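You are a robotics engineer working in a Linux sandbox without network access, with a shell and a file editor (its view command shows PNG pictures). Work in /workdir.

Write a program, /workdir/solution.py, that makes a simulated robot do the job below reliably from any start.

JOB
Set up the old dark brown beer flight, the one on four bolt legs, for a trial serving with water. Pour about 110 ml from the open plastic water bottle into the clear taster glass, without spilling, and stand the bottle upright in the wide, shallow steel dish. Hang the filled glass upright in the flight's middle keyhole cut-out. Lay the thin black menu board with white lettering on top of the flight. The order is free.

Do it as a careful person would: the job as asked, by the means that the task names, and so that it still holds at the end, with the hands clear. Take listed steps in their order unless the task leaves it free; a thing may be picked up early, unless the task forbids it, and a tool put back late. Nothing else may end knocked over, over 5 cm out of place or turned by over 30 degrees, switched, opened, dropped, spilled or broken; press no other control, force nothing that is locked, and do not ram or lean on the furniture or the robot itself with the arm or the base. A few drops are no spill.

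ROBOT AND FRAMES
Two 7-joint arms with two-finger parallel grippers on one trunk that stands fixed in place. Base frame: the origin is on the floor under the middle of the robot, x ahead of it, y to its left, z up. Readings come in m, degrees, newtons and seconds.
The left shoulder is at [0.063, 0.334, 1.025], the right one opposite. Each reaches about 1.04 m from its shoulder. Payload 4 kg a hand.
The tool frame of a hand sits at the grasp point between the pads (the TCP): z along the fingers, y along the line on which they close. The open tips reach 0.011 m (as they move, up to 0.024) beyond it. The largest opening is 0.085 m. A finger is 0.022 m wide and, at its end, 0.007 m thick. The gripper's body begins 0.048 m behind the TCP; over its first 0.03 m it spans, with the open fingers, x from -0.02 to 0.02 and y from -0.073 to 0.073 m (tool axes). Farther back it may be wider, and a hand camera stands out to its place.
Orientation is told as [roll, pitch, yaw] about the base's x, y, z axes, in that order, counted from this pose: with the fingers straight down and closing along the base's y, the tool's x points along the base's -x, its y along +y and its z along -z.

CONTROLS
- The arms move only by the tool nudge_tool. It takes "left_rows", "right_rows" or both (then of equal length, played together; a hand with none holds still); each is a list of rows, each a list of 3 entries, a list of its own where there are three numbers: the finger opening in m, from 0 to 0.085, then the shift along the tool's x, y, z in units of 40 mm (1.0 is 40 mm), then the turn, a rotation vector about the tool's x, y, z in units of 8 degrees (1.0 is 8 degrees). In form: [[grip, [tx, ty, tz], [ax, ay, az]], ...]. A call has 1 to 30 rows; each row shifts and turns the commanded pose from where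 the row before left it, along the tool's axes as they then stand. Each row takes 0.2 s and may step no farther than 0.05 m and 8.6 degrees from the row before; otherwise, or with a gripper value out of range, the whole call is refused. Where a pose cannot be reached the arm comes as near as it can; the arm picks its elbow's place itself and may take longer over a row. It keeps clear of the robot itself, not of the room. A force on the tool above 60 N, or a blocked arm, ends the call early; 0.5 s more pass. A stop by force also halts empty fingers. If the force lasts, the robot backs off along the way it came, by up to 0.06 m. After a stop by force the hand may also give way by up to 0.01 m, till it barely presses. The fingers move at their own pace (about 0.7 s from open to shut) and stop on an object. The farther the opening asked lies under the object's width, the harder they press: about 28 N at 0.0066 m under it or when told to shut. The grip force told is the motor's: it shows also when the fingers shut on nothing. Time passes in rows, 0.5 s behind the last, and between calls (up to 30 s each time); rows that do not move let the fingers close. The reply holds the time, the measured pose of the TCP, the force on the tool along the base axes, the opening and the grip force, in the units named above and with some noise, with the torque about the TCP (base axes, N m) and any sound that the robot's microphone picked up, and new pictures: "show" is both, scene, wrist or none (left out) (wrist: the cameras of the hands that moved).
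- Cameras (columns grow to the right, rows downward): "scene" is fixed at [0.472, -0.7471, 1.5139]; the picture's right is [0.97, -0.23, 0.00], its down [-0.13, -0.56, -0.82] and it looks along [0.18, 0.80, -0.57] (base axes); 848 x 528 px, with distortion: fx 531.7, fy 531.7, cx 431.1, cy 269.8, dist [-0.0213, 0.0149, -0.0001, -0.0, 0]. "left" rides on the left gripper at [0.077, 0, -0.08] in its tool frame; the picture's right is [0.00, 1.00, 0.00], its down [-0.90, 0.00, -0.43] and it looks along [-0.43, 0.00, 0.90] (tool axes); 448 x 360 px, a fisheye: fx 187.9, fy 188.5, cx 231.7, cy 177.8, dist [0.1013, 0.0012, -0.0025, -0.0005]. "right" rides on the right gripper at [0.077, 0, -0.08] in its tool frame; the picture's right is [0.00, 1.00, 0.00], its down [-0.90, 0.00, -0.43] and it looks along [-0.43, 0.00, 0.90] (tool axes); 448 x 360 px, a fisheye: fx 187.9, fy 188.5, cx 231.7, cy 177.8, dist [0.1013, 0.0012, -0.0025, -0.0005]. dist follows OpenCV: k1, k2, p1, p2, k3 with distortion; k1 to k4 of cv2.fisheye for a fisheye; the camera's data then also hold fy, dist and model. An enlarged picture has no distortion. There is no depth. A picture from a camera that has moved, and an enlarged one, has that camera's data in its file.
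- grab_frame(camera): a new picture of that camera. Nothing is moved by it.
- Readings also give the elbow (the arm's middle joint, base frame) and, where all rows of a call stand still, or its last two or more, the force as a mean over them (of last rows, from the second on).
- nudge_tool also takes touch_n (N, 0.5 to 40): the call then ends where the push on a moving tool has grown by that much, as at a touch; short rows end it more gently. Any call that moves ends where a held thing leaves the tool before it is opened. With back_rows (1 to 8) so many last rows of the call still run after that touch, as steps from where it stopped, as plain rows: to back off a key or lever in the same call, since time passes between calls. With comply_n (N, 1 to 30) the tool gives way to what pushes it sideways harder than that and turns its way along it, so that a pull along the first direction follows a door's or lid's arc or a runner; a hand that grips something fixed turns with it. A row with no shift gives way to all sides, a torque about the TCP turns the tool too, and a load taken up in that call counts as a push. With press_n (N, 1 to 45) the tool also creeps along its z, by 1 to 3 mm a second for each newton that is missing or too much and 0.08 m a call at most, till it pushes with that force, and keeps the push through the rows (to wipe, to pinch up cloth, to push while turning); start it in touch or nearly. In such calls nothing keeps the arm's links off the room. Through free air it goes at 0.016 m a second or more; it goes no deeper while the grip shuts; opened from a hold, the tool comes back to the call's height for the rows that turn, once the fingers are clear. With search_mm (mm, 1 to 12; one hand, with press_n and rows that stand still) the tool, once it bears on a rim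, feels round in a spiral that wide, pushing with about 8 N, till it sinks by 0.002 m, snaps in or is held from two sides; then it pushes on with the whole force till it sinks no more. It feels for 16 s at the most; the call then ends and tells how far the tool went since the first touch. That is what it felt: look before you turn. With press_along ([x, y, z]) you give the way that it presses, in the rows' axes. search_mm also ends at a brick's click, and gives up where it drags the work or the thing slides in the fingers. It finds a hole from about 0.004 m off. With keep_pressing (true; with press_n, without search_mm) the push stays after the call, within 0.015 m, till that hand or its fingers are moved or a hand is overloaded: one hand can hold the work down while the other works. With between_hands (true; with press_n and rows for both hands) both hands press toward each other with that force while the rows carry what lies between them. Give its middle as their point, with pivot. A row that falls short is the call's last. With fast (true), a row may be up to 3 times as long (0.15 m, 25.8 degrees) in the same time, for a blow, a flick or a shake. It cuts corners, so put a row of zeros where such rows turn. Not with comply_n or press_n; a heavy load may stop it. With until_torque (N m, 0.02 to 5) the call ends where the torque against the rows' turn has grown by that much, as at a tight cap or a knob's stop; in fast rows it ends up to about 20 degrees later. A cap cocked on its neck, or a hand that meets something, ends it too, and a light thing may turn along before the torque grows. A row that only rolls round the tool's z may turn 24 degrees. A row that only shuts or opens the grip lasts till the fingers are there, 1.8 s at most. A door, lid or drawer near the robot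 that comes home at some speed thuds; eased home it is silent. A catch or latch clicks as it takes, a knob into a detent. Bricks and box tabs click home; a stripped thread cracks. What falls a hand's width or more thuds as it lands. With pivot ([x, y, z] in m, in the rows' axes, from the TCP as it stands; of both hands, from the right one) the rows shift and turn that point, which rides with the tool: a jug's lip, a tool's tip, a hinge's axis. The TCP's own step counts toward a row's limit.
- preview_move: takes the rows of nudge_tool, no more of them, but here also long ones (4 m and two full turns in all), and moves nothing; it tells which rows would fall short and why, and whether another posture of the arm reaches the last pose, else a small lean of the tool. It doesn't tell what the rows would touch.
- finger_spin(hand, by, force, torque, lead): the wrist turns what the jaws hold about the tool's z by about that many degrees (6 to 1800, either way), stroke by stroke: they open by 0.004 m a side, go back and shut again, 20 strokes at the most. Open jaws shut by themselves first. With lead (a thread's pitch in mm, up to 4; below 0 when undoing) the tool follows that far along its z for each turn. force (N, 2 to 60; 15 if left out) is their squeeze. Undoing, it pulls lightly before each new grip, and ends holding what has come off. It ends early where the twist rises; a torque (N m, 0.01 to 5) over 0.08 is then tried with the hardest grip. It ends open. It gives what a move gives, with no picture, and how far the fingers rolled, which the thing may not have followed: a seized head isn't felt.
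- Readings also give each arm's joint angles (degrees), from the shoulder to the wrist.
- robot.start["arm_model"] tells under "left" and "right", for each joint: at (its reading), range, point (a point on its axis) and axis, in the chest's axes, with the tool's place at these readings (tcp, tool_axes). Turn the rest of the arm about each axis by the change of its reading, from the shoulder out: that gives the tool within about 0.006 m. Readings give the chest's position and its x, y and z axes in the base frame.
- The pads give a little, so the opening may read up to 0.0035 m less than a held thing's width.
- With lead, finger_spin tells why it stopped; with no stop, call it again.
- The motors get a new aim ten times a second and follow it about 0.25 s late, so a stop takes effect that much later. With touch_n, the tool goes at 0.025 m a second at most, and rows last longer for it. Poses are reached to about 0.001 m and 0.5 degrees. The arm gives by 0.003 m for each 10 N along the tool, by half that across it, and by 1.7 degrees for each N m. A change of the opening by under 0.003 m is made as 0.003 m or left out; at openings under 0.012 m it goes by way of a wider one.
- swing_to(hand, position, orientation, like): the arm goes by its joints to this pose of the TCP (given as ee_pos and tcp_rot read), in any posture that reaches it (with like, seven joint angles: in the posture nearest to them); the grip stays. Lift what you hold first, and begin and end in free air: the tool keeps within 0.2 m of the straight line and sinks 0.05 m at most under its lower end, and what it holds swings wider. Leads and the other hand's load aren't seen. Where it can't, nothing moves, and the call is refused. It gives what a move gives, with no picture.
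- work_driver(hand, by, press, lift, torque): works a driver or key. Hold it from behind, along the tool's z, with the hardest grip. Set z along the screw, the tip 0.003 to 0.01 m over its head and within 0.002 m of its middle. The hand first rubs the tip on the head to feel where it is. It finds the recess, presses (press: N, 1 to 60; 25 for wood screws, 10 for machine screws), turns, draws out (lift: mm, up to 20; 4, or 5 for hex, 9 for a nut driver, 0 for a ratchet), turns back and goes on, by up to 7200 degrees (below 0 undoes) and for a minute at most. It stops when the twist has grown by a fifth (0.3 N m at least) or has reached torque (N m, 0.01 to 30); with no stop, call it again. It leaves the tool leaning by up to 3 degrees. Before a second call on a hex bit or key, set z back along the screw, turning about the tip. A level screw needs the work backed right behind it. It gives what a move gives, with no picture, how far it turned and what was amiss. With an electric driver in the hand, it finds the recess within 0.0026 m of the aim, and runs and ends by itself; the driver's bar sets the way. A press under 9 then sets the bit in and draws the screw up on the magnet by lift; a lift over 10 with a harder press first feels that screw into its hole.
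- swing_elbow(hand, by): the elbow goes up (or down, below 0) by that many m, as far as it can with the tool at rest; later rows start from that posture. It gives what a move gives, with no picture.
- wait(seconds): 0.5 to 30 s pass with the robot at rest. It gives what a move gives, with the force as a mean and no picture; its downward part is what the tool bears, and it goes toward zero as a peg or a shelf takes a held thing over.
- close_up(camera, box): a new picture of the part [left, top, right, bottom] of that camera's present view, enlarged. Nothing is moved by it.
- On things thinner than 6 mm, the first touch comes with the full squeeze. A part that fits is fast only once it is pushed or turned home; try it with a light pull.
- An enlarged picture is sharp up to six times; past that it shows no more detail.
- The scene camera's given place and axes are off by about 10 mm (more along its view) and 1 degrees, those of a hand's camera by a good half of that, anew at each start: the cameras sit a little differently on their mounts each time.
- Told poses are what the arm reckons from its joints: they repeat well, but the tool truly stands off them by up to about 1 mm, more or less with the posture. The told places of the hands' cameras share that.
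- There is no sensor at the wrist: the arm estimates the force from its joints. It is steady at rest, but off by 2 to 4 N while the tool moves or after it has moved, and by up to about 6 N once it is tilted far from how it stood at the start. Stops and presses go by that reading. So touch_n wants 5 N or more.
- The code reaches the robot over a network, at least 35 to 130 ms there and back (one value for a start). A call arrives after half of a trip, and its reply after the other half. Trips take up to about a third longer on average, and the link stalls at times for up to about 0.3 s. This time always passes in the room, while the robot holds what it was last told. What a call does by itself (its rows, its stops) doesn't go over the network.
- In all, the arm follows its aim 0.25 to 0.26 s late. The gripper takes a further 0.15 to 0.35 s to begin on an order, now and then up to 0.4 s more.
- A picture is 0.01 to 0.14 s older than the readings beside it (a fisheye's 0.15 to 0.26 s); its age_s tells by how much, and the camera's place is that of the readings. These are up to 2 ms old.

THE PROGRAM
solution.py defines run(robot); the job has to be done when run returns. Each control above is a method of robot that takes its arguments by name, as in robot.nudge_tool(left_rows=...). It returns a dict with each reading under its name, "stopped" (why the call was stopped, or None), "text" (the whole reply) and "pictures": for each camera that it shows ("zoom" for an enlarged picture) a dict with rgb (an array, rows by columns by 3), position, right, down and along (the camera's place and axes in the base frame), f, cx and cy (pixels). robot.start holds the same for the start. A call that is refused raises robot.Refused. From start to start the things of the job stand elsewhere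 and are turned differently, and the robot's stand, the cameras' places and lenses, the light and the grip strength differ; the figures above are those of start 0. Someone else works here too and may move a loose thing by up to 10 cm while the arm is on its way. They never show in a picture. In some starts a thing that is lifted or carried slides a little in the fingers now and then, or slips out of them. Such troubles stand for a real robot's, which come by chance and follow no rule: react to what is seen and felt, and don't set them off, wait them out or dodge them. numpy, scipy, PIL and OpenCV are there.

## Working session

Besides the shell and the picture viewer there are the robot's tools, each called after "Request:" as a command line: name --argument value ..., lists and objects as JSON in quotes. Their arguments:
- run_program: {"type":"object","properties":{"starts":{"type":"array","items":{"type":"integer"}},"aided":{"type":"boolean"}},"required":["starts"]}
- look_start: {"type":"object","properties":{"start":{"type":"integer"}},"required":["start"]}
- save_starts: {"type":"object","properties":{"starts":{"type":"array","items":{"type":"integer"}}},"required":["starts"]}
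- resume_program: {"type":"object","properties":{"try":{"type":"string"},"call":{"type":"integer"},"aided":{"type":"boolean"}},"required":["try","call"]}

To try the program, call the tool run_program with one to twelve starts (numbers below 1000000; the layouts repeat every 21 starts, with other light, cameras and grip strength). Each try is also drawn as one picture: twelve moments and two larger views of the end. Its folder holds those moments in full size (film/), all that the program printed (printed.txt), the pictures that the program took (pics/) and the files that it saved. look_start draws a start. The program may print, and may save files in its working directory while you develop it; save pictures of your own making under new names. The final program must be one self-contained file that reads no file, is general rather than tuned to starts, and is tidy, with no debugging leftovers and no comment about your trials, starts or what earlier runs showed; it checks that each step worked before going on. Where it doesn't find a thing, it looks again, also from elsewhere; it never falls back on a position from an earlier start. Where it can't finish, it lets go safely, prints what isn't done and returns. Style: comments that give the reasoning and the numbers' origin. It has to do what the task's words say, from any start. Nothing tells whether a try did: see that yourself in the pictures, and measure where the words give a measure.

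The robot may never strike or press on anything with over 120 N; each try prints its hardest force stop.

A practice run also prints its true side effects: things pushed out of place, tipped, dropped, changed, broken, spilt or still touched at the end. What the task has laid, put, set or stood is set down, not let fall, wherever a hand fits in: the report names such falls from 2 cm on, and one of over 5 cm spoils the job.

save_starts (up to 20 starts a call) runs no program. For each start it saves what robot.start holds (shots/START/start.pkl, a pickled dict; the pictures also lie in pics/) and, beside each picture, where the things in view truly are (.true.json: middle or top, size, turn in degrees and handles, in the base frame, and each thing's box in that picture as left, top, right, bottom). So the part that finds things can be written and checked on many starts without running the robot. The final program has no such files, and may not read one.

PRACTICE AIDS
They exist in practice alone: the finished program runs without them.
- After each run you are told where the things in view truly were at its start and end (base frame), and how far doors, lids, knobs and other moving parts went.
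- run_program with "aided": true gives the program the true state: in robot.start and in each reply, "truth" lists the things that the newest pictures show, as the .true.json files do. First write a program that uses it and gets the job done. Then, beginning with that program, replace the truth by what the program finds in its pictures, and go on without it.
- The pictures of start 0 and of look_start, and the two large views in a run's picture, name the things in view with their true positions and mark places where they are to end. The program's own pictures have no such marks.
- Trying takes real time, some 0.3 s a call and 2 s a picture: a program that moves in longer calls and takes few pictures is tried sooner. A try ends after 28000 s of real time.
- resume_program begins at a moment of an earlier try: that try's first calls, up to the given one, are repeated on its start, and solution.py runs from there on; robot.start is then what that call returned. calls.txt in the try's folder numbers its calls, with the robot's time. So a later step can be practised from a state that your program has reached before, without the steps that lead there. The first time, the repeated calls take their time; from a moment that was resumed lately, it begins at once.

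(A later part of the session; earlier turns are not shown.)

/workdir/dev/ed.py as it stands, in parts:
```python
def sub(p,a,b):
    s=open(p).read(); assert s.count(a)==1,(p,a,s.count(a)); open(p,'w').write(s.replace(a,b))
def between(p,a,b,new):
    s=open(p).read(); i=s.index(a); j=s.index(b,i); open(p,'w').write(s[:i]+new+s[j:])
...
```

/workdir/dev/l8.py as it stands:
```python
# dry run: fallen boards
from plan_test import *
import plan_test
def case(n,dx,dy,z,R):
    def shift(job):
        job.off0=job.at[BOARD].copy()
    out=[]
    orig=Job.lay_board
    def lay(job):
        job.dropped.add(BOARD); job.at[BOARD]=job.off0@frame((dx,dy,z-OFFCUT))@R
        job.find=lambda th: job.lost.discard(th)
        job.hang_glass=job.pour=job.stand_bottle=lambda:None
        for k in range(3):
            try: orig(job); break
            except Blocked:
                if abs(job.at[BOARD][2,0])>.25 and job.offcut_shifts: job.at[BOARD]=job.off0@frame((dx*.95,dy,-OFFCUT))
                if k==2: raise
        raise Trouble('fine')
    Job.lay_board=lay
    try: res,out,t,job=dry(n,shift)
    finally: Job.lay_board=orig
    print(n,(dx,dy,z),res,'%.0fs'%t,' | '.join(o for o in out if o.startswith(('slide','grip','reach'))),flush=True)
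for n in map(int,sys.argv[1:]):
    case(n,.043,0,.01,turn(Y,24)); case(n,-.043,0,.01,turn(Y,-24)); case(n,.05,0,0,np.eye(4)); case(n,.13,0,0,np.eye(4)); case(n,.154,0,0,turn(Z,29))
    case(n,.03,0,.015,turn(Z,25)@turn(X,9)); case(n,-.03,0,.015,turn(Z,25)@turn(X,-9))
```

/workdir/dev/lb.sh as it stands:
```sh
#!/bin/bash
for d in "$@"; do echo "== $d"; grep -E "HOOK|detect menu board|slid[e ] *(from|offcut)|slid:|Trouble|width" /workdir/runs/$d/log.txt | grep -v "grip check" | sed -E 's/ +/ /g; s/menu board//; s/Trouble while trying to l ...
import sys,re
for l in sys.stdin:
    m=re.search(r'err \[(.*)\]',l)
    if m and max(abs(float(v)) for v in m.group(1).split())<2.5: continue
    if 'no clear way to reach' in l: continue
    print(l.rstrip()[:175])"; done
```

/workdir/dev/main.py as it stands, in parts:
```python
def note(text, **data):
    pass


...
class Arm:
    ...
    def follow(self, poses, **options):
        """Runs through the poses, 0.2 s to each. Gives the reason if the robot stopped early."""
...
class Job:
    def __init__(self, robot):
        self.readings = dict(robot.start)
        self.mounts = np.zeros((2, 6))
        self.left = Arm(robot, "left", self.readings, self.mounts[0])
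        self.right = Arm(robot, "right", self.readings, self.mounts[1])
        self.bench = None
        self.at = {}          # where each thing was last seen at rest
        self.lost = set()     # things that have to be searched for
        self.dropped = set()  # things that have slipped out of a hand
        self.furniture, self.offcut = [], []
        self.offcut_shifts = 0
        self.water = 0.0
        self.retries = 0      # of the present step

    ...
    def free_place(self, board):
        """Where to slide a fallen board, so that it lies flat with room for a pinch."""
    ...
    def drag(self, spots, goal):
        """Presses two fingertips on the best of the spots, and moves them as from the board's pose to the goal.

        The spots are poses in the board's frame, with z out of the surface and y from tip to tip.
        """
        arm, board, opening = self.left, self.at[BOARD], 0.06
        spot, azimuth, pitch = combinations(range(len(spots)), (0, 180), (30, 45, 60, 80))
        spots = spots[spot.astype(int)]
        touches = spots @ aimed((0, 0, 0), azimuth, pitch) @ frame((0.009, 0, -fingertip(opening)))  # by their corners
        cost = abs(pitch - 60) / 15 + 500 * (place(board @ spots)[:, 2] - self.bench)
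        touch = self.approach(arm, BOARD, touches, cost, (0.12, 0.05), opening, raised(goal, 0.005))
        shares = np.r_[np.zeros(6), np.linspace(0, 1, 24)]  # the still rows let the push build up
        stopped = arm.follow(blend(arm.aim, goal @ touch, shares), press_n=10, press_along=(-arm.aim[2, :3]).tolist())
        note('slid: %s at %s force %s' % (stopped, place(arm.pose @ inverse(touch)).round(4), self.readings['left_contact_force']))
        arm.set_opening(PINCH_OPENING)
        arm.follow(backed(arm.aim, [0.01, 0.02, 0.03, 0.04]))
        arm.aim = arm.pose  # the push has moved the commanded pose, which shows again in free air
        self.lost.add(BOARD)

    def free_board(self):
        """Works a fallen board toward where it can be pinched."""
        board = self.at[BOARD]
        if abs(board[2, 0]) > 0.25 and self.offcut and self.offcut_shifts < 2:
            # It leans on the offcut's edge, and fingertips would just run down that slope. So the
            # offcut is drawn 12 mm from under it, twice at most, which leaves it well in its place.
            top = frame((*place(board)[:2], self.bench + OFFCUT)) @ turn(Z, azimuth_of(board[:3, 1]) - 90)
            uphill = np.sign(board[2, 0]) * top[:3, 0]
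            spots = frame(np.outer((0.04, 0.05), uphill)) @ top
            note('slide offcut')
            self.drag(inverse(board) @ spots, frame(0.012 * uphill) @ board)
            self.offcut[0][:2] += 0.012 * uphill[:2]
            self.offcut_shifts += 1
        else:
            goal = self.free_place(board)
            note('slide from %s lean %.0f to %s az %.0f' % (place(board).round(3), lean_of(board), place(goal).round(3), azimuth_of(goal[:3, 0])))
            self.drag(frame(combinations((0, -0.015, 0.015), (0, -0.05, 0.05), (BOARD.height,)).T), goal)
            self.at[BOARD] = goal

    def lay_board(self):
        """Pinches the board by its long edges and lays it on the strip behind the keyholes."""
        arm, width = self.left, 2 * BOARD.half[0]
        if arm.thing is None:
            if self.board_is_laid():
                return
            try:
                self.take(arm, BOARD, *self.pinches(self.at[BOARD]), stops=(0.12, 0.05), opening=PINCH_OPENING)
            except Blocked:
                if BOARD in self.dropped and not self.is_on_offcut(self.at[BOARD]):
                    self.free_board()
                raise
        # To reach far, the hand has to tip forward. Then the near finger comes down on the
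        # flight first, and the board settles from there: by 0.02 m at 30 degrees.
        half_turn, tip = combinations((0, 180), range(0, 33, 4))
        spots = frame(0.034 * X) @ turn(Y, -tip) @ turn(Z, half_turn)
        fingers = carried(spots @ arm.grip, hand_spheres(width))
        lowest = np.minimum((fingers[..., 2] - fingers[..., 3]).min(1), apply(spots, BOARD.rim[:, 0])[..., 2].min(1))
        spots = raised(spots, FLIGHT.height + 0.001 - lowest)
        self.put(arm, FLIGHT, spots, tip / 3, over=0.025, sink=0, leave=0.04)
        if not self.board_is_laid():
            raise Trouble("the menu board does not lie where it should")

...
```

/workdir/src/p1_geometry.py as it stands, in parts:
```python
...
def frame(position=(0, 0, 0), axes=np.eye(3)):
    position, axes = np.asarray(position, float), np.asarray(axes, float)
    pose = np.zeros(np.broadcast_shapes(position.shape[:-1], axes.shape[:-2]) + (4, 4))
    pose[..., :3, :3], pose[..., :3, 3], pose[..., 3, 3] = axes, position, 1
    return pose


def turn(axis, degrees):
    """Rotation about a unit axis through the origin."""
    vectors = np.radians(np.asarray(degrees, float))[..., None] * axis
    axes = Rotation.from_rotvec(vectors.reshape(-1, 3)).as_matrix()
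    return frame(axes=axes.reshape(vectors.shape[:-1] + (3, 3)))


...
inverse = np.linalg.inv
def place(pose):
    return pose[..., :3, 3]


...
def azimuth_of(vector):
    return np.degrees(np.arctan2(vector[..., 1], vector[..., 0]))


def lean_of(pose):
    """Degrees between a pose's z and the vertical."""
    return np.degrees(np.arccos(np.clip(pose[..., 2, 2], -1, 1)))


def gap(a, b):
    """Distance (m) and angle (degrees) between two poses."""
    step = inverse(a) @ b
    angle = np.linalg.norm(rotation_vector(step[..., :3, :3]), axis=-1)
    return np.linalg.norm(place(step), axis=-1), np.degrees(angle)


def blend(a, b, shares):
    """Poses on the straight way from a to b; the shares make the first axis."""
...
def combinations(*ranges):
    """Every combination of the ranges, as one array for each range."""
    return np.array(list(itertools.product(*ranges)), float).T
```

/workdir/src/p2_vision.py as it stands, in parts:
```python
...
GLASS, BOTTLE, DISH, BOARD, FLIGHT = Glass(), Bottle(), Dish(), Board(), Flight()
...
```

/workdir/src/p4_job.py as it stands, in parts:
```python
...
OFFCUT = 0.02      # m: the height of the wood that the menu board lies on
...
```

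```bash
cd /workdir/dev; cat > e85.py <<'EOF'
from ed import *
between(J,'    def free_board(self):','    def lay_board(self):','''    def free_board(self):
        """Works a fallen board toward where it can be pinched."""
        board = self.at[BOARD]
        top = frame((*place(board)[:2], self.bench + OFFCUT)) @ turn(Z, azimuth_of(board[:3, 1]) - 90)
        across = (self.offcut[0][:2] - place(board)[:2]) @ top[:2, 0] if self.offcut else np.inf
        # Fingertips just run down a board that leans on the offcut's edge, and they may skid on a flat one.
        skids = abs(board[2, 0]) > 0.25 or gap(board, self.slid_from)[0] < 0.006
        if skids and abs(across) < 0.075 and self.offcut_shifts < 3:
            # Then the offcut is drawn away from it by 12 mm. Three times that still leaves it in its place.
            away = np.sign(across) * top[:3, 0]
            spots = frame(np.outer(max(abs(across), 0.04) + np.array([0, 0.01]), away)) @ top
            note('slide offcut across %.3f' % across)
            self.drag(inverse(board) @ spots, frame(0.012 * away) @ board)
            self.offcut[0][:2] += 0.012 * away[:2]
            self.offcut_shifts += 1
        else:
            goal = self.free_place(board)
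            note('slide from %s lean %.0f to %s az %.0f' % (place(board).round(3), lean_of(board), place(goal).round(3), azimuth_of(goal[:3, 0])))
            self.drag(frame(combinations((0, -0.015, 0.015), (0, -0.05, 0.05), (BOARD.height,)).T), goal)
            self.slid_from, self.at[BOARD] = board, goal

''')
sub(J,'''        self.offcut_shifts = 0
''','''        self.offcut_shifts = 0
        self.slid_from = frame()  # where a fallen board lay before its last slide
''')
sub(J,'''        stopped = arm.follow(blend(arm.aim, goal @ touch''','''        arm.follow(blend(arm.aim, goal @ touch''')
sub(J,'''note('slid: %s at %s force %s' % (stopped, place(''','''note('slid: at %s force %s' % (place(''')
EOF
python3 e85.py; grep -n "def gap" -A8 ../src/p1_geometry.py; ./stub.sh hooks.drop_board; time python3 l8.py 1 12 2>&1 | cut -c1-260; bash lb.sh 039_start15 | head -24
```

```text
79:def gap(a, b):
80-    """Distance (m) and angle (degrees) between two poses."""
81-    step = inverse(a) @ b
82-    angle = np.linalg.norm(rotation_vector(step[..., :3, :3]), axis=-1)
83-    return np.linalg.norm(place(step), axis=-1), np.degrees(angle)
84-
85-
86-def blend(a, b, shares):
87-    """Poses on the straight way from a to b; the shares make the first axis."""
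import sys; sys.path.insert(0,'/workdir/dev')
import wrap, hooks
def run(robot): wrap.run(robot, hooks.drop_board)
1 (0.043, 0, 0.01) FAIL fine 4s reach the menu board: 0 of 24, cost inf | slide offcut across -0.043 | reach the menu board: 14 of 32, cost 16.4 | grip az 0 pitch 60 joints [ 17.   3.  -0.  88.  10.  60. -20.] | reach the menu board: 0 of 24, cost inf | slide 
1 (-0.043, 0, 0.01) FAIL fine 3s reach the menu board: 0 of 24, cost inf | slide offcut across 0.043 | reach the menu board: 14 of 32, cost 16.2 | grip az 0 pitch 60 joints [ 16.   5.  -0.  87.   9.  60. -19.] | reach the menu board: 0 of 24, cost inf | slide 
1 (0.05, 0, 0) FAIL fine 2s reach the menu board: 0 of 24, cost inf | slide the menu board: 54 of 931, cost 3.7 | slide from [0.65 0.23 0.86] lean 0 to [0.66 0.11 0.86] az 0 | reach the menu board: 31 of 144, cost 6.0 | grip az 0 pitch 60 joints [ 14.  12.  -0
1 (0.13, 0, 0) FAIL fine 3s reach the menu board: 0 of 24, cost inf | slide the menu board: 54 of 931, cost 4.3 | slide from [0.73 0.23 0.86] lean 0 to [0.66 0.11 0.86] az 0 | reach the menu board: 16 of 144, cost 8.7 | grip az 0 pitch 60 joints [ 6. 18. -0. 7
1 (0.154, 0, 0) FAIL fine 2s reach the menu board: 0 of 24, cost inf | slide the menu board: 39 of 931, cost 5.7 | slide from [0.754 0.23  0.86 ] lean 0 to [0.674 0.31  0.86 ] az 29 | reach the menu board: 4 of 144, cost 10.4 | grip az 29 pitch 45 joints [ 29.
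1 (0.03, 0, 0.015) FAIL fine 1s reach the menu board: 4 of 24, cost 7.5 | grip az -65 pitch 74 joints [ -4.  29.  -0.  47. -15.  98.  66.]
1 (-0.03, 0, 0.015) FAIL fine 1s reach the menu board: 7 of 24, cost 10.3 | grip az -65 pitch 56 joints [-13.  16.  -0.  75. -33.  83.  80.]
12 (0.043, 0, 0.01) FAIL fine 3s reach the menu board: 0 of 24, cost inf | slide offcut across -0.043 | reach the menu board: 14 of 32, cost 17.2 | grip az 0 pitch 60 joints [ 20.  -3.  -0.  94.  11.  61. -23.] | reach the menu board: 0 of 24, cost inf | slide
12 (-0.043, 0, 0.01) FAIL fine 3s reach the menu board: 0 of 24, cost inf | slide offcut across 0.043 | reach the menu board: 14 of 32, cost 16.9 | grip az 0 pitch 60 joints [ 19.  -2.  -0.  93.  11.  61. -22.] | reach the menu board: 0 of 24, cost inf | slide
12 (0.05, 0, 0) FAIL fine 2s reach the menu board: 0 of 24, cost inf | slide the menu board: 20 of 931, cost 6.8 | slide from [0.6  0.23 0.86] lean 0 to [0.64 0.31 0.86] az 15 | reach the menu board: 31 of 144, cost 6.6 | grip az 0 pitch 60 joints [ 16.   5.  
12 (0.13, 0, 0) FAIL fine 2s reach the menu board: 0 of 24, cost inf | slide the menu board: 20 of 931, cost 6.8 | slide from [0.68 0.23 0.86] lean 0 to [0.64 0.31 0.86] az 15 | reach the menu board: 15 of 144, cost 7.8 | grip az 0 pitch 60 joints [ 7. 11. -0.
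12 (0.154, 0, 0) FAIL fine 2s reach the menu board: 0 of 24, cost inf | slide the menu board: 16 of 931, cost 5.7 | slide from [0.704 0.23  0.86 ] lean 0 to [0.624 0.31  0.86 ] az 29 | reach the menu board: 4 of 144, cost 10.6 | grip az 29 pitch 60 joints [ 22
12 (0.03, 0, 0.015) FAIL fine 1s reach the menu board: 5 of 24, cost 7.5 | grip az -65 pitch 74 joints [ -4.  21.  -0.  60. -15.  93.  68.]
12 (-0.03, 0, 0.015) FAIL fine 1s reach the menu board: 7 of 24, cost 10.3 | grip az -65 pitch 56 joints [-14.   9.  -0.  83. -34.  82.  83.]
== 039_start15
c38 96.8 width 0.0500 force 33.0
c43 105.3 HOOK dropped at dx 0.077 h 0.12 twist -11 roll 5: [([0.629, 0.279, 0.861], -97.0, 0), ([0.55, 0.28, 0.87], -90.0, 0)]
c66 144.3 width 0.0500 force 33.3
c71 154.8 HOOK dropped at dx -0.036 h 0.05 twist 18 roll -6: [([0.517, 0.282, 0.875], -84.0, 23), ([0.55, 0.28, 0.87], -90.0, 0)]
c87 180.7 [11] detect  at 0.870: 1.71 / 1.35 err [ 2.3 0. -4.6] tilt 23
c87 180.7 slide offcut
c91 194.4 [12] detect  at 0.870: 1.14 / 0.96 err [ 0.5 -3.6 -4.6] tilt 23
c94 196.8 [13] detect  at 0.870: 0.84 / 0.78 err [-0.5 -4.6 -4.6] tilt 23
c96 205.4 slid: None at [0.5312 0.284 0.8695] force [-2.2, 1.2, 8.0]
c113 236.0 slide from [0.514 0.283 0.86 ] lean 0 to [0.464 0.283 0.86 ] az 1
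c122 259.7 slid: None at [0.4709 0.2831 0.858 ] force [4.0, -1.2, 11.5]
c137 291.6 slide from [0.511 0.283 0.86 ] lean 0 to [0.461 0.283 0.86 ] az 0
c146 317.6 slid: None at [0.466 0.2827 0.858 ] force [5.1, -0.3, 10.5]
c163 350.6 slide from [0.509 0.283 0.86 ] lean 0 to [0.469 0.243 0.86 ] az -0
c172 379.9 slid: None at [0.4717 0.2434 0.8583] force [1.9, -1.0, 11.6]
c209 459.9 slide from [0.507 0.281 0.861] lean 0 to [0.467 0.281 0.861] az -15
c218 477.6 slid: None at [0.4702 0.2807 0.8581] force [0.5, 0.5, 8.9]
c235 512.0 slide from [0.504 0.281 0.861] lean 0 to [0.464 0.241 0.861] az -1
c244 534.7 slid: None at [0.4679 0.243 0.8575] force [2.2, 4.3, 9.7]
c263 576.1 slide from [0.5 0.278 0.861] lean 0 to [0.46 0.318 0.861] az -1
c272 604.7 slid: None at [0.4632 0.3148 0.8575] force [2.1, -4.6, 10.0]
c289 647.7 slide from [0.497 0.282 0.861] lean 0 to [0.467 0.282 0.861] az -1
c298 674.8 slid: None at [0.4711 0.2827 0.858 ] force [3.7, -0.9, 9.3]
real	0m32.896s
user	0m30.505s
sys	0m2.576s
```

Request:
run_program --starts '[15,17]' --aided true

```text
start 15: the program ran to its end; ended at 940 s after 460 calls; force stops 0; side effects: menu slate was dropped, not set down; menu board was let fall 14 cm into its place; picture: runs/041_start15/film.png
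truly, at the start (base frame, m): water bottle middle [0.682, -0.069, 0.966], turned 143.0 degrees; taster glass middle [0.634, 0.091, 0.913], turned 77.0 degrees; steel parts dish middle [0.453, -0.035, 0.881], turned 80.0 degrees; old beer flight second keyhole top [0.752, 0.2, 0.906], turned -90.0 degrees; menu board middle [0.55, 0.28, 0.881], turned -90.0 degrees; old beer flight middle [0.783, 0.2, 0.959], turned -90.0 degrees; cherry offcut middle [0.55, 0.28, 0.87], turned -90.0 degrees; lid middle [0.5, -0.33, 0.866], turned -90.0 degrees
truly, at the end (base frame, m): water bottle middle [0.682, -0.069, 0.966], turned 143.0 degrees; taster glass middle [0.634, 0.091, 0.913], turned 77.0 degrees; steel parts dish middle [0.453, -0.035, 0.881], turned 80.0 degrees; old beer flight second keyhole top [0.752, 0.2, 0.906], turned -90.0 degrees; menu board middle [0.642, 0.277, 0.861], turned -85.0 degrees; old beer flight middle [0.783, 0.2, 0.959], turned -90.0 degrees; grimy carriage bolt middle [0.727, 0.334, 0.917], turned -90.0 degrees; cherry offcut middle [0.551, 0.28, 0.87], turned -90.0 degrees; grimy carriage bolt middle [0.843, 0.333, 0.917], turned -90.0 degrees; lid middle [0.5, -0.33, 0.866], turned -90.0 degrees; small-headed carriage bolt middle [0.725, 0.067, 0.917], turned -90.0 degrees; first toolbox latch middle [0.956, 0.262, 0.958], turned to -0.0 degrees (shut 0.0, open 80.0); grimy carriage bolt middle [0.841, 0.075, 0.917], turned -90.0 degrees; oak flight board middle [0.78, -0.3, 0.975], turned -90.0 degrees
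truly, parts that move: second toolbox latch turns from 0 (shut) to 80 (open) degrees: -0 at the start, -0 to -0 on the way, -0 at the end; first toolbox latch turns from 0 (shut) to 80 (open) degrees: -0 at the start, -0 to -0 on the way, -0 at the end; top tool drawer slides from 0 (shut) to 360 (open) mm: 0 at the start, 0 to 0 on the way, 0 at the end; middle tool drawer slides from 0 (shut) to 360 (open) mm: 0 at the start, 0 to 0 on the way, 0 at the end; work light button slides from 0 (shut) to 2 (open) mm: -0 at the start, -0 to -0 on the way, -0 at the end
Trouble while trying to lay: the left arm stopped: it fell short by 0.016 m and 4 degrees.
Trouble while trying to lay: there is no clear way to reach the menu board.
Trouble while trying to lay: there is no clear way to reach the menu board.
Trouble while trying to lay: there is no clear way to reach the menu board.
Trouble while trying to lay: there is no clear way to reach the menu board.
Trouble while trying to lay: there is no clear way to reach the menu board.
Trouble while trying to lay: there is no clear way to reach the menu board.
Trouble while trying to lay: there is no clear way to reach the menu board.
Trouble while trying to lay: there is no clear way to reach the menu board.
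Trouble while trying to lay: there is no clear way to reach the menu board.
Trouble while trying to lay: there is no clear way to reach the menu board.
Trouble while trying to lay: there is no clear way to reach the menu board.
Trouble while trying to lay: there is no clear way to reach the menu board.

start 17: the program ran to its end; ended at 538 s after 257 calls; force stops 0; side effects: none; picture: runs/041_start17/film.png
truly, at the start (base frame, m): water bottle middle [0.716, -0.13, 0.966], turned -4.0 degrees; taster glass middle [0.416, -0.051, 0.913], turned 132.0 degrees; steel parts dish middle [0.448, -0.22, 0.881], turned 48.0 degrees; old beer flight second keyhole top [0.702, 0.1, 0.906], turned -90.0 degrees; menu board middle [0.5, 0.18, 0.881], turned -90.0 degrees; old beer flight middle [0.733, 0.1, 0.959], turned -90.0 degrees; cherry offcut middle [0.5, 0.18, 0.87], turned -90.0 degrees; grimy carriage bolt middle [0.677, 0.234, 0.917], turned -90.0 degrees; small-headed carriage bolt middle [0.675, -0.033, 0.917], turned -90.0 degrees; lid middle [0.45, -0.43, 0.866], turned -90.0 degrees
truly, at the end (base frame, m): water bottle middle [0.716, -0.13, 0.966], turned -4.0 degrees; taster glass middle [0.416, -0.051, 0.913], turned 132.0 degrees; steel parts dish middle [0.448, -0.22, 0.881], turned 48.0 degrees; old beer flight second keyhole top [0.702, 0.1, 0.906], turned -90.0 degrees; menu board middle [0.77, 0.1, 0.97], turned -90.0 degrees; old beer flight middle [0.733, 0.1, 0.959], turned -90.0 degrees; grimy carriage bolt middle [0.677, 0.234, 0.917], turned -90.0 degrees; cherry offcut middle [0.5, 0.18, 0.87], turned -90.0 degrees; grimy carriage bolt middle [0.793, 0.233, 0.917], turned -90.0 degrees; lid middle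 [0.45, -0.43, 0.866], turned -90.0 degrees; small-headed carriage bolt middle [0.675, -0.033, 0.917], turned -90.0 degrees; oak flight board middle [0.73, -0.4, 0.975], turned -90.0 degrees; first toolbox latch middle [0.906, 0.162, 0.958], turned to -0.0 degrees (shut 0.0, open 80.0); grimy carriage bolt middle [0.791, -0.025, 0.917], turned -90.0 degrees; assembly cradle middle [0.73, -0.4, 0.912], turned -90.0 degrees
truly, parts that move: work light button slides from 0 (shut) to 2 (open) mm: -0 at the start, -0 to -0 on the way, -0 at the end; first toolbox latch turns from 0 (shut) to 80 (open) degrees: -0 at the start, -0 to -0 on the way, -0 at the end; toolbox handle turns from 0 (shut) to 90 (open) degrees: -0 at the start, -0 to -0 on the way, -0 at the end; second toolbox latch turns from 0 (shut) to 80 (open) degrees: -0 at the start, -0 to -0 on the way, -0 at the end; top tool drawer slides from 0 (shut) to 360 (open) mm: 0 at the start, 0 to 0 on the way, 0 at the end; middle tool drawer slides from 0 (shut) to 360 (open) mm: 0 at the start, 0 to 0 on the way, 0 at the end; toolbox lid turns from 0 (shut) to 100 (open) degrees: -0 at the start, -0 to -0 on the way, -0 at the end
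Trouble while trying to lay: there is no clear way to reach the menu board.
Trouble while trying to lay: there is no clear way to reach the menu board.
Trouble while trying to lay: there is no clear way to reach the menu board.
Trouble while trying to lay: there is no clear way to reach the menu board.
Trouble while trying to lay: the menu board is no longer where it was.
```

```bash
cd /workdir/dev; bash lb.sh 041_start15 041_start17; sed -n '/HOOK dropped/,/slide from/p' ../runs/041_start15/log.txt | cut -c1-220 | head -50
```

```text
== 041_start15
c28 47.3 [4] detect  at 0.877: 1.61 / 1.38 err [ 1. 0. -2.6] tilt 0
c33 90.5 [6] detect  at 0.877: 2.40 / 1.84 err [ 0. -0.4 -2.6] tilt 0
c36 93.0 [7] detect  at 0.877: 2.19 / 1.68 err [ 0. 1. -2.6] tilt 0
c38 96.5 width 0.0500 force 32.5
c43 105.3 HOOK dropped at dx 0.077 h 0.12 twist -11 roll 5: [([0.628, 0.281, 0.861], -98.0, 0), ([0.55, 0.28, 0.87], -90.0, 0)]
c57 120.6 [8] detect  at 0.857: 2.00 / 1.39 err [ 1. 0.4 -2.6] tilt 0
c61 136.9 [9] detect  at 0.857: 1.99 / 1.66 err [ 0.6 -0. -2.6] tilt 0
c64 139.5 [10] detect  at 0.857: 1.93 / 1.74 err [ 0.2 -1. -2.6] tilt 0
c66 143.1 width 0.0500 force 33.3
c71 153.4 HOOK dropped at dx -0.036 h 0.05 twist 18 roll -6: [([0.518, 0.285, 0.876], -83.0, 23), ([0.55, 0.28, 0.87], -90.0, 0)]
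c96 206.0 width 0.0500 force 32.4
c98 212.2 T: : it fell short by 0.016 m and 4 degrees.
c102 217.9 HOOK dropped at dx 0.097 h 0.12 twist 3 roll 3: [([0.647, 0.278, 0.861], -86.0, 0), ([0.551, 0.28, 0.87], -90.0, 0)]
c118 242.1 [14] detect  at 0.857: 1.85 / 1.44 err [ 1.8 1.3 -2.6] tilt 0
c118 242.1 slide from [0.649 0.279 0.857] lean 0 to [0.649 0.319 0.857] az -26
c122 254.6 [15] detect  at 0.857: 2.14 / 1.78 err [ 1.3 -1.1 -2.6] tilt 0
c125 257.0 [16] detect  at 0.857: 1.64 / 1.31 err [ 0.9 1.7 -2.6] tilt 0
c127 266.0 slid: at [0.6509 0.317 0.8601] force [-0.9, -2.0, 10.3]
c144 299.8 [17] detect  at 0.857: 2.10 / 1.74 err [ 1.4 0.3 -2.6] tilt 0
c144 299.8 slide from [0.648 0.282 0.857] lean 0 to [0.638 0.282 0.857] az 19
c148 313.0 [18] detect  at 0.857: 2.05 / 1.68 err [ 1.5 -0.7 -2.6] tilt 0
c151 315.5 [19] detect  at 0.857: 1.63 / 1.27 err [ 1.5 -1.3 -2.6] tilt 0
c153 323.8 slid: at [0.6412 0.2814 0.8605] force [2.3, -0.3, 9.1]
c168 346.4 [20] detect  at 0.857: 2.14 / 1.44 err [ 1. 0.3 -2.6] tilt 0
c168 346.4 slide from [0.649 0.282 0.857] lean 0 to [0.639 0.282 0.857] az 19
c172 355.5 [21] detect  at 0.857: 2.19 / 1.71 err [ 0.6 -1.4 -2.6] tilt 0
c175 357.9 [22] detect  at 0.857: 1.86 / 1.52 err [ 0.2 -2.8 -2.6] tilt 0
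c177 366.2 slid: at [0.6431 0.2819 0.8602] force [2.8, 0.4, 9.6]
c192 388.6 [23] detect  at 0.857: 2.15 / 1.45 err [ 2. 0.3 -2.6] tilt 0
c192 388.6 slide from [0.649 0.282 0.857] lean 0 to [0.639 0.282 0.857] az 19
c196 397.5 [24] detect  at 0.857: 2.01 / 1.82 err [ 1.4 1.9 -2.6] tilt 0
c199 400.0 [25] detect  at 0.857: 1.91 / 1.50 err [ 1.4 -0.5 -2.6] tilt 0
c201 408.3 slid: at [0.6419 0.2823 0.8602] force [-1.4, 1.8, 8.3]
c238 488.0 slide from [0.649 0.282 0.86 ] lean 0 to [0.639 0.282 0.86 ] az 19
c247 505.4 slid: at [0.642 0.2821 0.8602] force [3.1, 0.2, 8.4]
c264 536.2 slide from [0.648 0.282 0.86 ] lean 0 to [0.638 0.282 0.86 ] az 19
c275 561.9 slid: at [0.6389 0.282 0.86 ] force [-2.2, 1.4, 9.8]
c292 592.4 slide from [0.648 0.282 0.86 ] lean 0 to [0.638 0.282 0.86 ] az 19
c301 614.0 slid: at [0.64 0.2817 0.8602] force [-0.8, 0.6, 10.6]
c318 648.2 slide from [0.648 0.282 0.86 ] lean 0 to [0.638 0.282 0.86 ] az 20
c329 673.1 slid: at [0.6408 0.2819 0.8599] force [-1.1, 0.3, 10.3]
c366 754.9 slide from [0.648 0.283 0.86 ] lean 0 to [0.628 0.283 0.86 ] az -10
c375 772.8 slid: at [0.6316 0.2825 0.8599] force [1.2, -1.7, 8.9]
c392 800.5 slide from [0.646 0.282 0.86 ] lean 0 to [0.636 0.282 0.86 ] az 19
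c403 827.4 slid: at [0.6373 0.2821 0.8601] force [-1.4, 2.5, 11.0]
c420 858.5 slide from [0.646 0.282 0.86 ] lean 0 to [0.636 0.242 0.86 ] az 19
c431 884.0 slid: at [0.6384 0.2435 0.8595] force [1.8, 3.8, 10.2]
c448 909.8 slide from [0.643 0.276 0.86 ] lean 0 to [0.633 0.316 0.86 ] az 20
c457 933.3 slid: at [0.635 0.3124 0.8601] force [1.4, -2.9, 9.7]
c459 937.1 HOOK final False
== 041_start17
c38 97.0 width 0.0500 force 25.0
c43 105.9 HOOK dropped at dx 0.093 h 0.12 twist 6 roll -1: [([0.593, 0.187, 0.861], -84.0, 0), ([0.5, 0.18, 0.87], -90.0, 0)]
c59 130.7 slide from [0.594 0.186 0.861] lean 0 to [0.594 0.306 0.861] az 6
c66 143.7 [10] detect  at 0.861: 1.74 / 1.30 err [ 0.5 -2.8 1. ] tilt 0
c68 153.0 slid: at [0.5945 0.3064 0.8606] force [-3.0, 0.8, 10.2]
c92 201.4 width 0.0500 force 24.8
c97 212.5 HOOK dropped at dx -0.031 h 0.05 twist 8 roll 1: [([0.451, 0.178, 0.861], -90.0, 0), ([0.5, 0.18, 0.87], -90.0, 0)]
c111 243.5 slide from [0.451 0.178 0.861] lean 0 to [0.441 0.298 0.861] az 1
c120 267.5 slid: at [0.4423 0.2972 0.8607] force [-2.1, -0.9, 13.2]
c139 311.5 slide from [0.443 0.256 0.861] lean 0 to [0.443 0.296 0.861] az 0
c148 336.8 slid: at [0.4455 0.2954 0.8583] force [-0.3, -0.9, 8.7]
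c172 386.2 width 0.0500 force 24.8
c177 396.5 HOOK dropped at dx 0.023 h 0.08 twist -6 roll -2: [([0.553, 0.176, 0.861], -91.0, 0), ([0.5, 0.18, 0.87], -90.0, 0)]
c193 421.0 slide from [0.554 0.176 0.861] lean 0 to [0.554 0.056 0.861] az -1
c202 442.0 slid: at [0.5553 0.0586 0.8593] force [-0.3, 5.1, 10.9]
c228 486.3 width 0.0500 force 24.6
c241 509.7 [30] detect  at 0.970: 1.13 / 1.12 err [ -0.2 -24.7 1. ] tilt 0
c241 509.7 T: the  is no longer where it was.
c257 537.5 HOOK final True
c43 105.3 HOOK dropped at dx 0.077 h 0.12 twist -11 roll 5: [([0.628, 0.281, 0.861], -98.0, 0), ([0.55, 0.28, 0.87], -90.0, 0)]
c44 106.6 withdraw the hand: 2 of 36, cost 6.1
c44 106.6 withdraw back 0.00 inward 0.14 aside 0.00
c45 109.1 look for the menu board: 66 of 117, cost 0.5
c46 111.4 swing left 6 off [ 1. -0.  2.  0. -1. -0.  0.]
c49 112.5 look for the menu board: 66 of 117, cost 1.0
c50 115.1 swing left 6 off [-0.  0. -0.  0. -0. -0.  0.]
c53 116.1 look for the menu board: 65 of 117, cost 1.8
c54 119.5 swing left 6 off [-2.  0. -1. -0. -0.  1.  1.]
c57 120.6 [8] detect menu board at 0.857: 2.00 / 1.39 pos [0.629  0.2814 0.8574] err [ 1.   0.4 -2.6] tilt 0
c57 120.6 reach the menu board: 7 of 24, cost 23.0
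c57 120.6 grip az 82 pitch 65 joints [  26.   20.    0.   65.   24.  102. -105.]
c58 133.5 swing left 6 off [ 0. -0.  0.  0. -0. -0.  0.]
c61 136.9 [9] detect menu board at 0.857: 1.99 / 1.66 pos [0.6286 0.281  0.8574] err [ 0.6 -0.  -2.6] tilt 0
c61 136.9 again menu board 1.99 moved 0.6 lift 0.0
c64 139.5 [10] detect menu board at 0.857: 1.93 / 1.74 pos [0.6282 0.28   0.8574] err [ 0.2 -1.  -2.6] tilt 0
c64 139.5 again menu board 1.93 moved 1.1 lift 0.0
c66 143.1 width 0.0500 force 33.3
c67 144.8 grip check width 0.0500
c71 153.4 HOOK dropped at dx -0.036 h 0.05 twist 18 roll -6: [([0.518, 0.285, 0.876], -83.0, 23), ([0.55, 0.28, 0.87], -90.0, 0)]
c72 155.1 withdraw the hand: 36 of 36, cost 0.9
c72 155.1 withdraw back 0.00 inward 0.07 aside 0.00
c73 157.7 look for the menu board: 75 of 117, cost 0.5
c74 160.5 swing left 6 off [-1.  0. -2. -0.  0.  0. -0.]
c77 161.6 look for the menu board: 75 of 117, cost 1.0
c78 164.6 swing left 6 off [-2.  0. -3. -0.  0.  0. -0.]
c81 165.7 look for the menu board: 74 of 117, cost 2.3
c82 170.4 swing left 2 off [ 4. -0.  5.  0. -0. -0.  0.]
c83 174.5 swing left 4 off [ 4. -0.  4.  0.  0. -0. -0.]
c84 178.6 swing left 6 off [ 5. -0.  4.  0.  1. -0. -1.]
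c87 179.7 [11] detect menu board at 0.873: 1.65 / 1.61 pos [0.5198 0.2847 0.8733] err [ 1.3 -0.3 -1.8] tilt 23
c87 179.7 reach the menu board: 8 of 24, cost 12.0
c87 179.7 grip az 27 pitch 63 joints [  30.    2.   -0.   89.   23.   75. -133.]
c88 196.9 swing left 6 off [-5.  0. -5. -0. -0.  0. -0.]
c91 199.9 [12] detect menu board at 0.873: 1.90 / 1.53 pos [0.5202 0.2853 0.8733] err [ 1.7  0.3 -1.8] tilt 23
c91 199.9 again menu board 1.90 moved 0.7 lift 0.0
c94 202.4 [13] detect menu board at 0.873: 1.85 / 1.52 pos [0.5198 0.2857 0.8733] err [ 1.3  0.7 -1.8] tilt 23
c94 202.4 again menu board 1.85 moved 0.6 lift 0.0
c96 206.0 width 0.0500 force 32.4
c97 207.8 grip check width 0.0500
c98 212.2 Trouble while trying to lay: the left arm stopped: it fell short by 0.016 m and 4 degrees.
c100 216.4 SOUND 189, -0.33, 1.438]
left joints allow a turn about the tool's z of: [290.0, -80.0]
chest position: [-0.0002, -0.0001, 1.0248]
chest axes: [[1.0, 0.0, 0.0], [0.0, 1.0, 0.0], [0.0, 0.0, 1.0]]
heard: thud
c102 217.9 HOOK dropped at dx 0.097 h 0.12 twist 3 roll 3: [([0.647, 0.278, 0.861], -86.0, 0), ([0.551, 0.28, 0.87], -90.0, 0)]
c103 219.2 withdraw the hand: 11 of 36, cost 2.5
c103 219.2 withdraw back 0.00 inward 0.14 aside 0.00
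c104 221.7 look for the menu board: 65 of 117, cost 0.5
```

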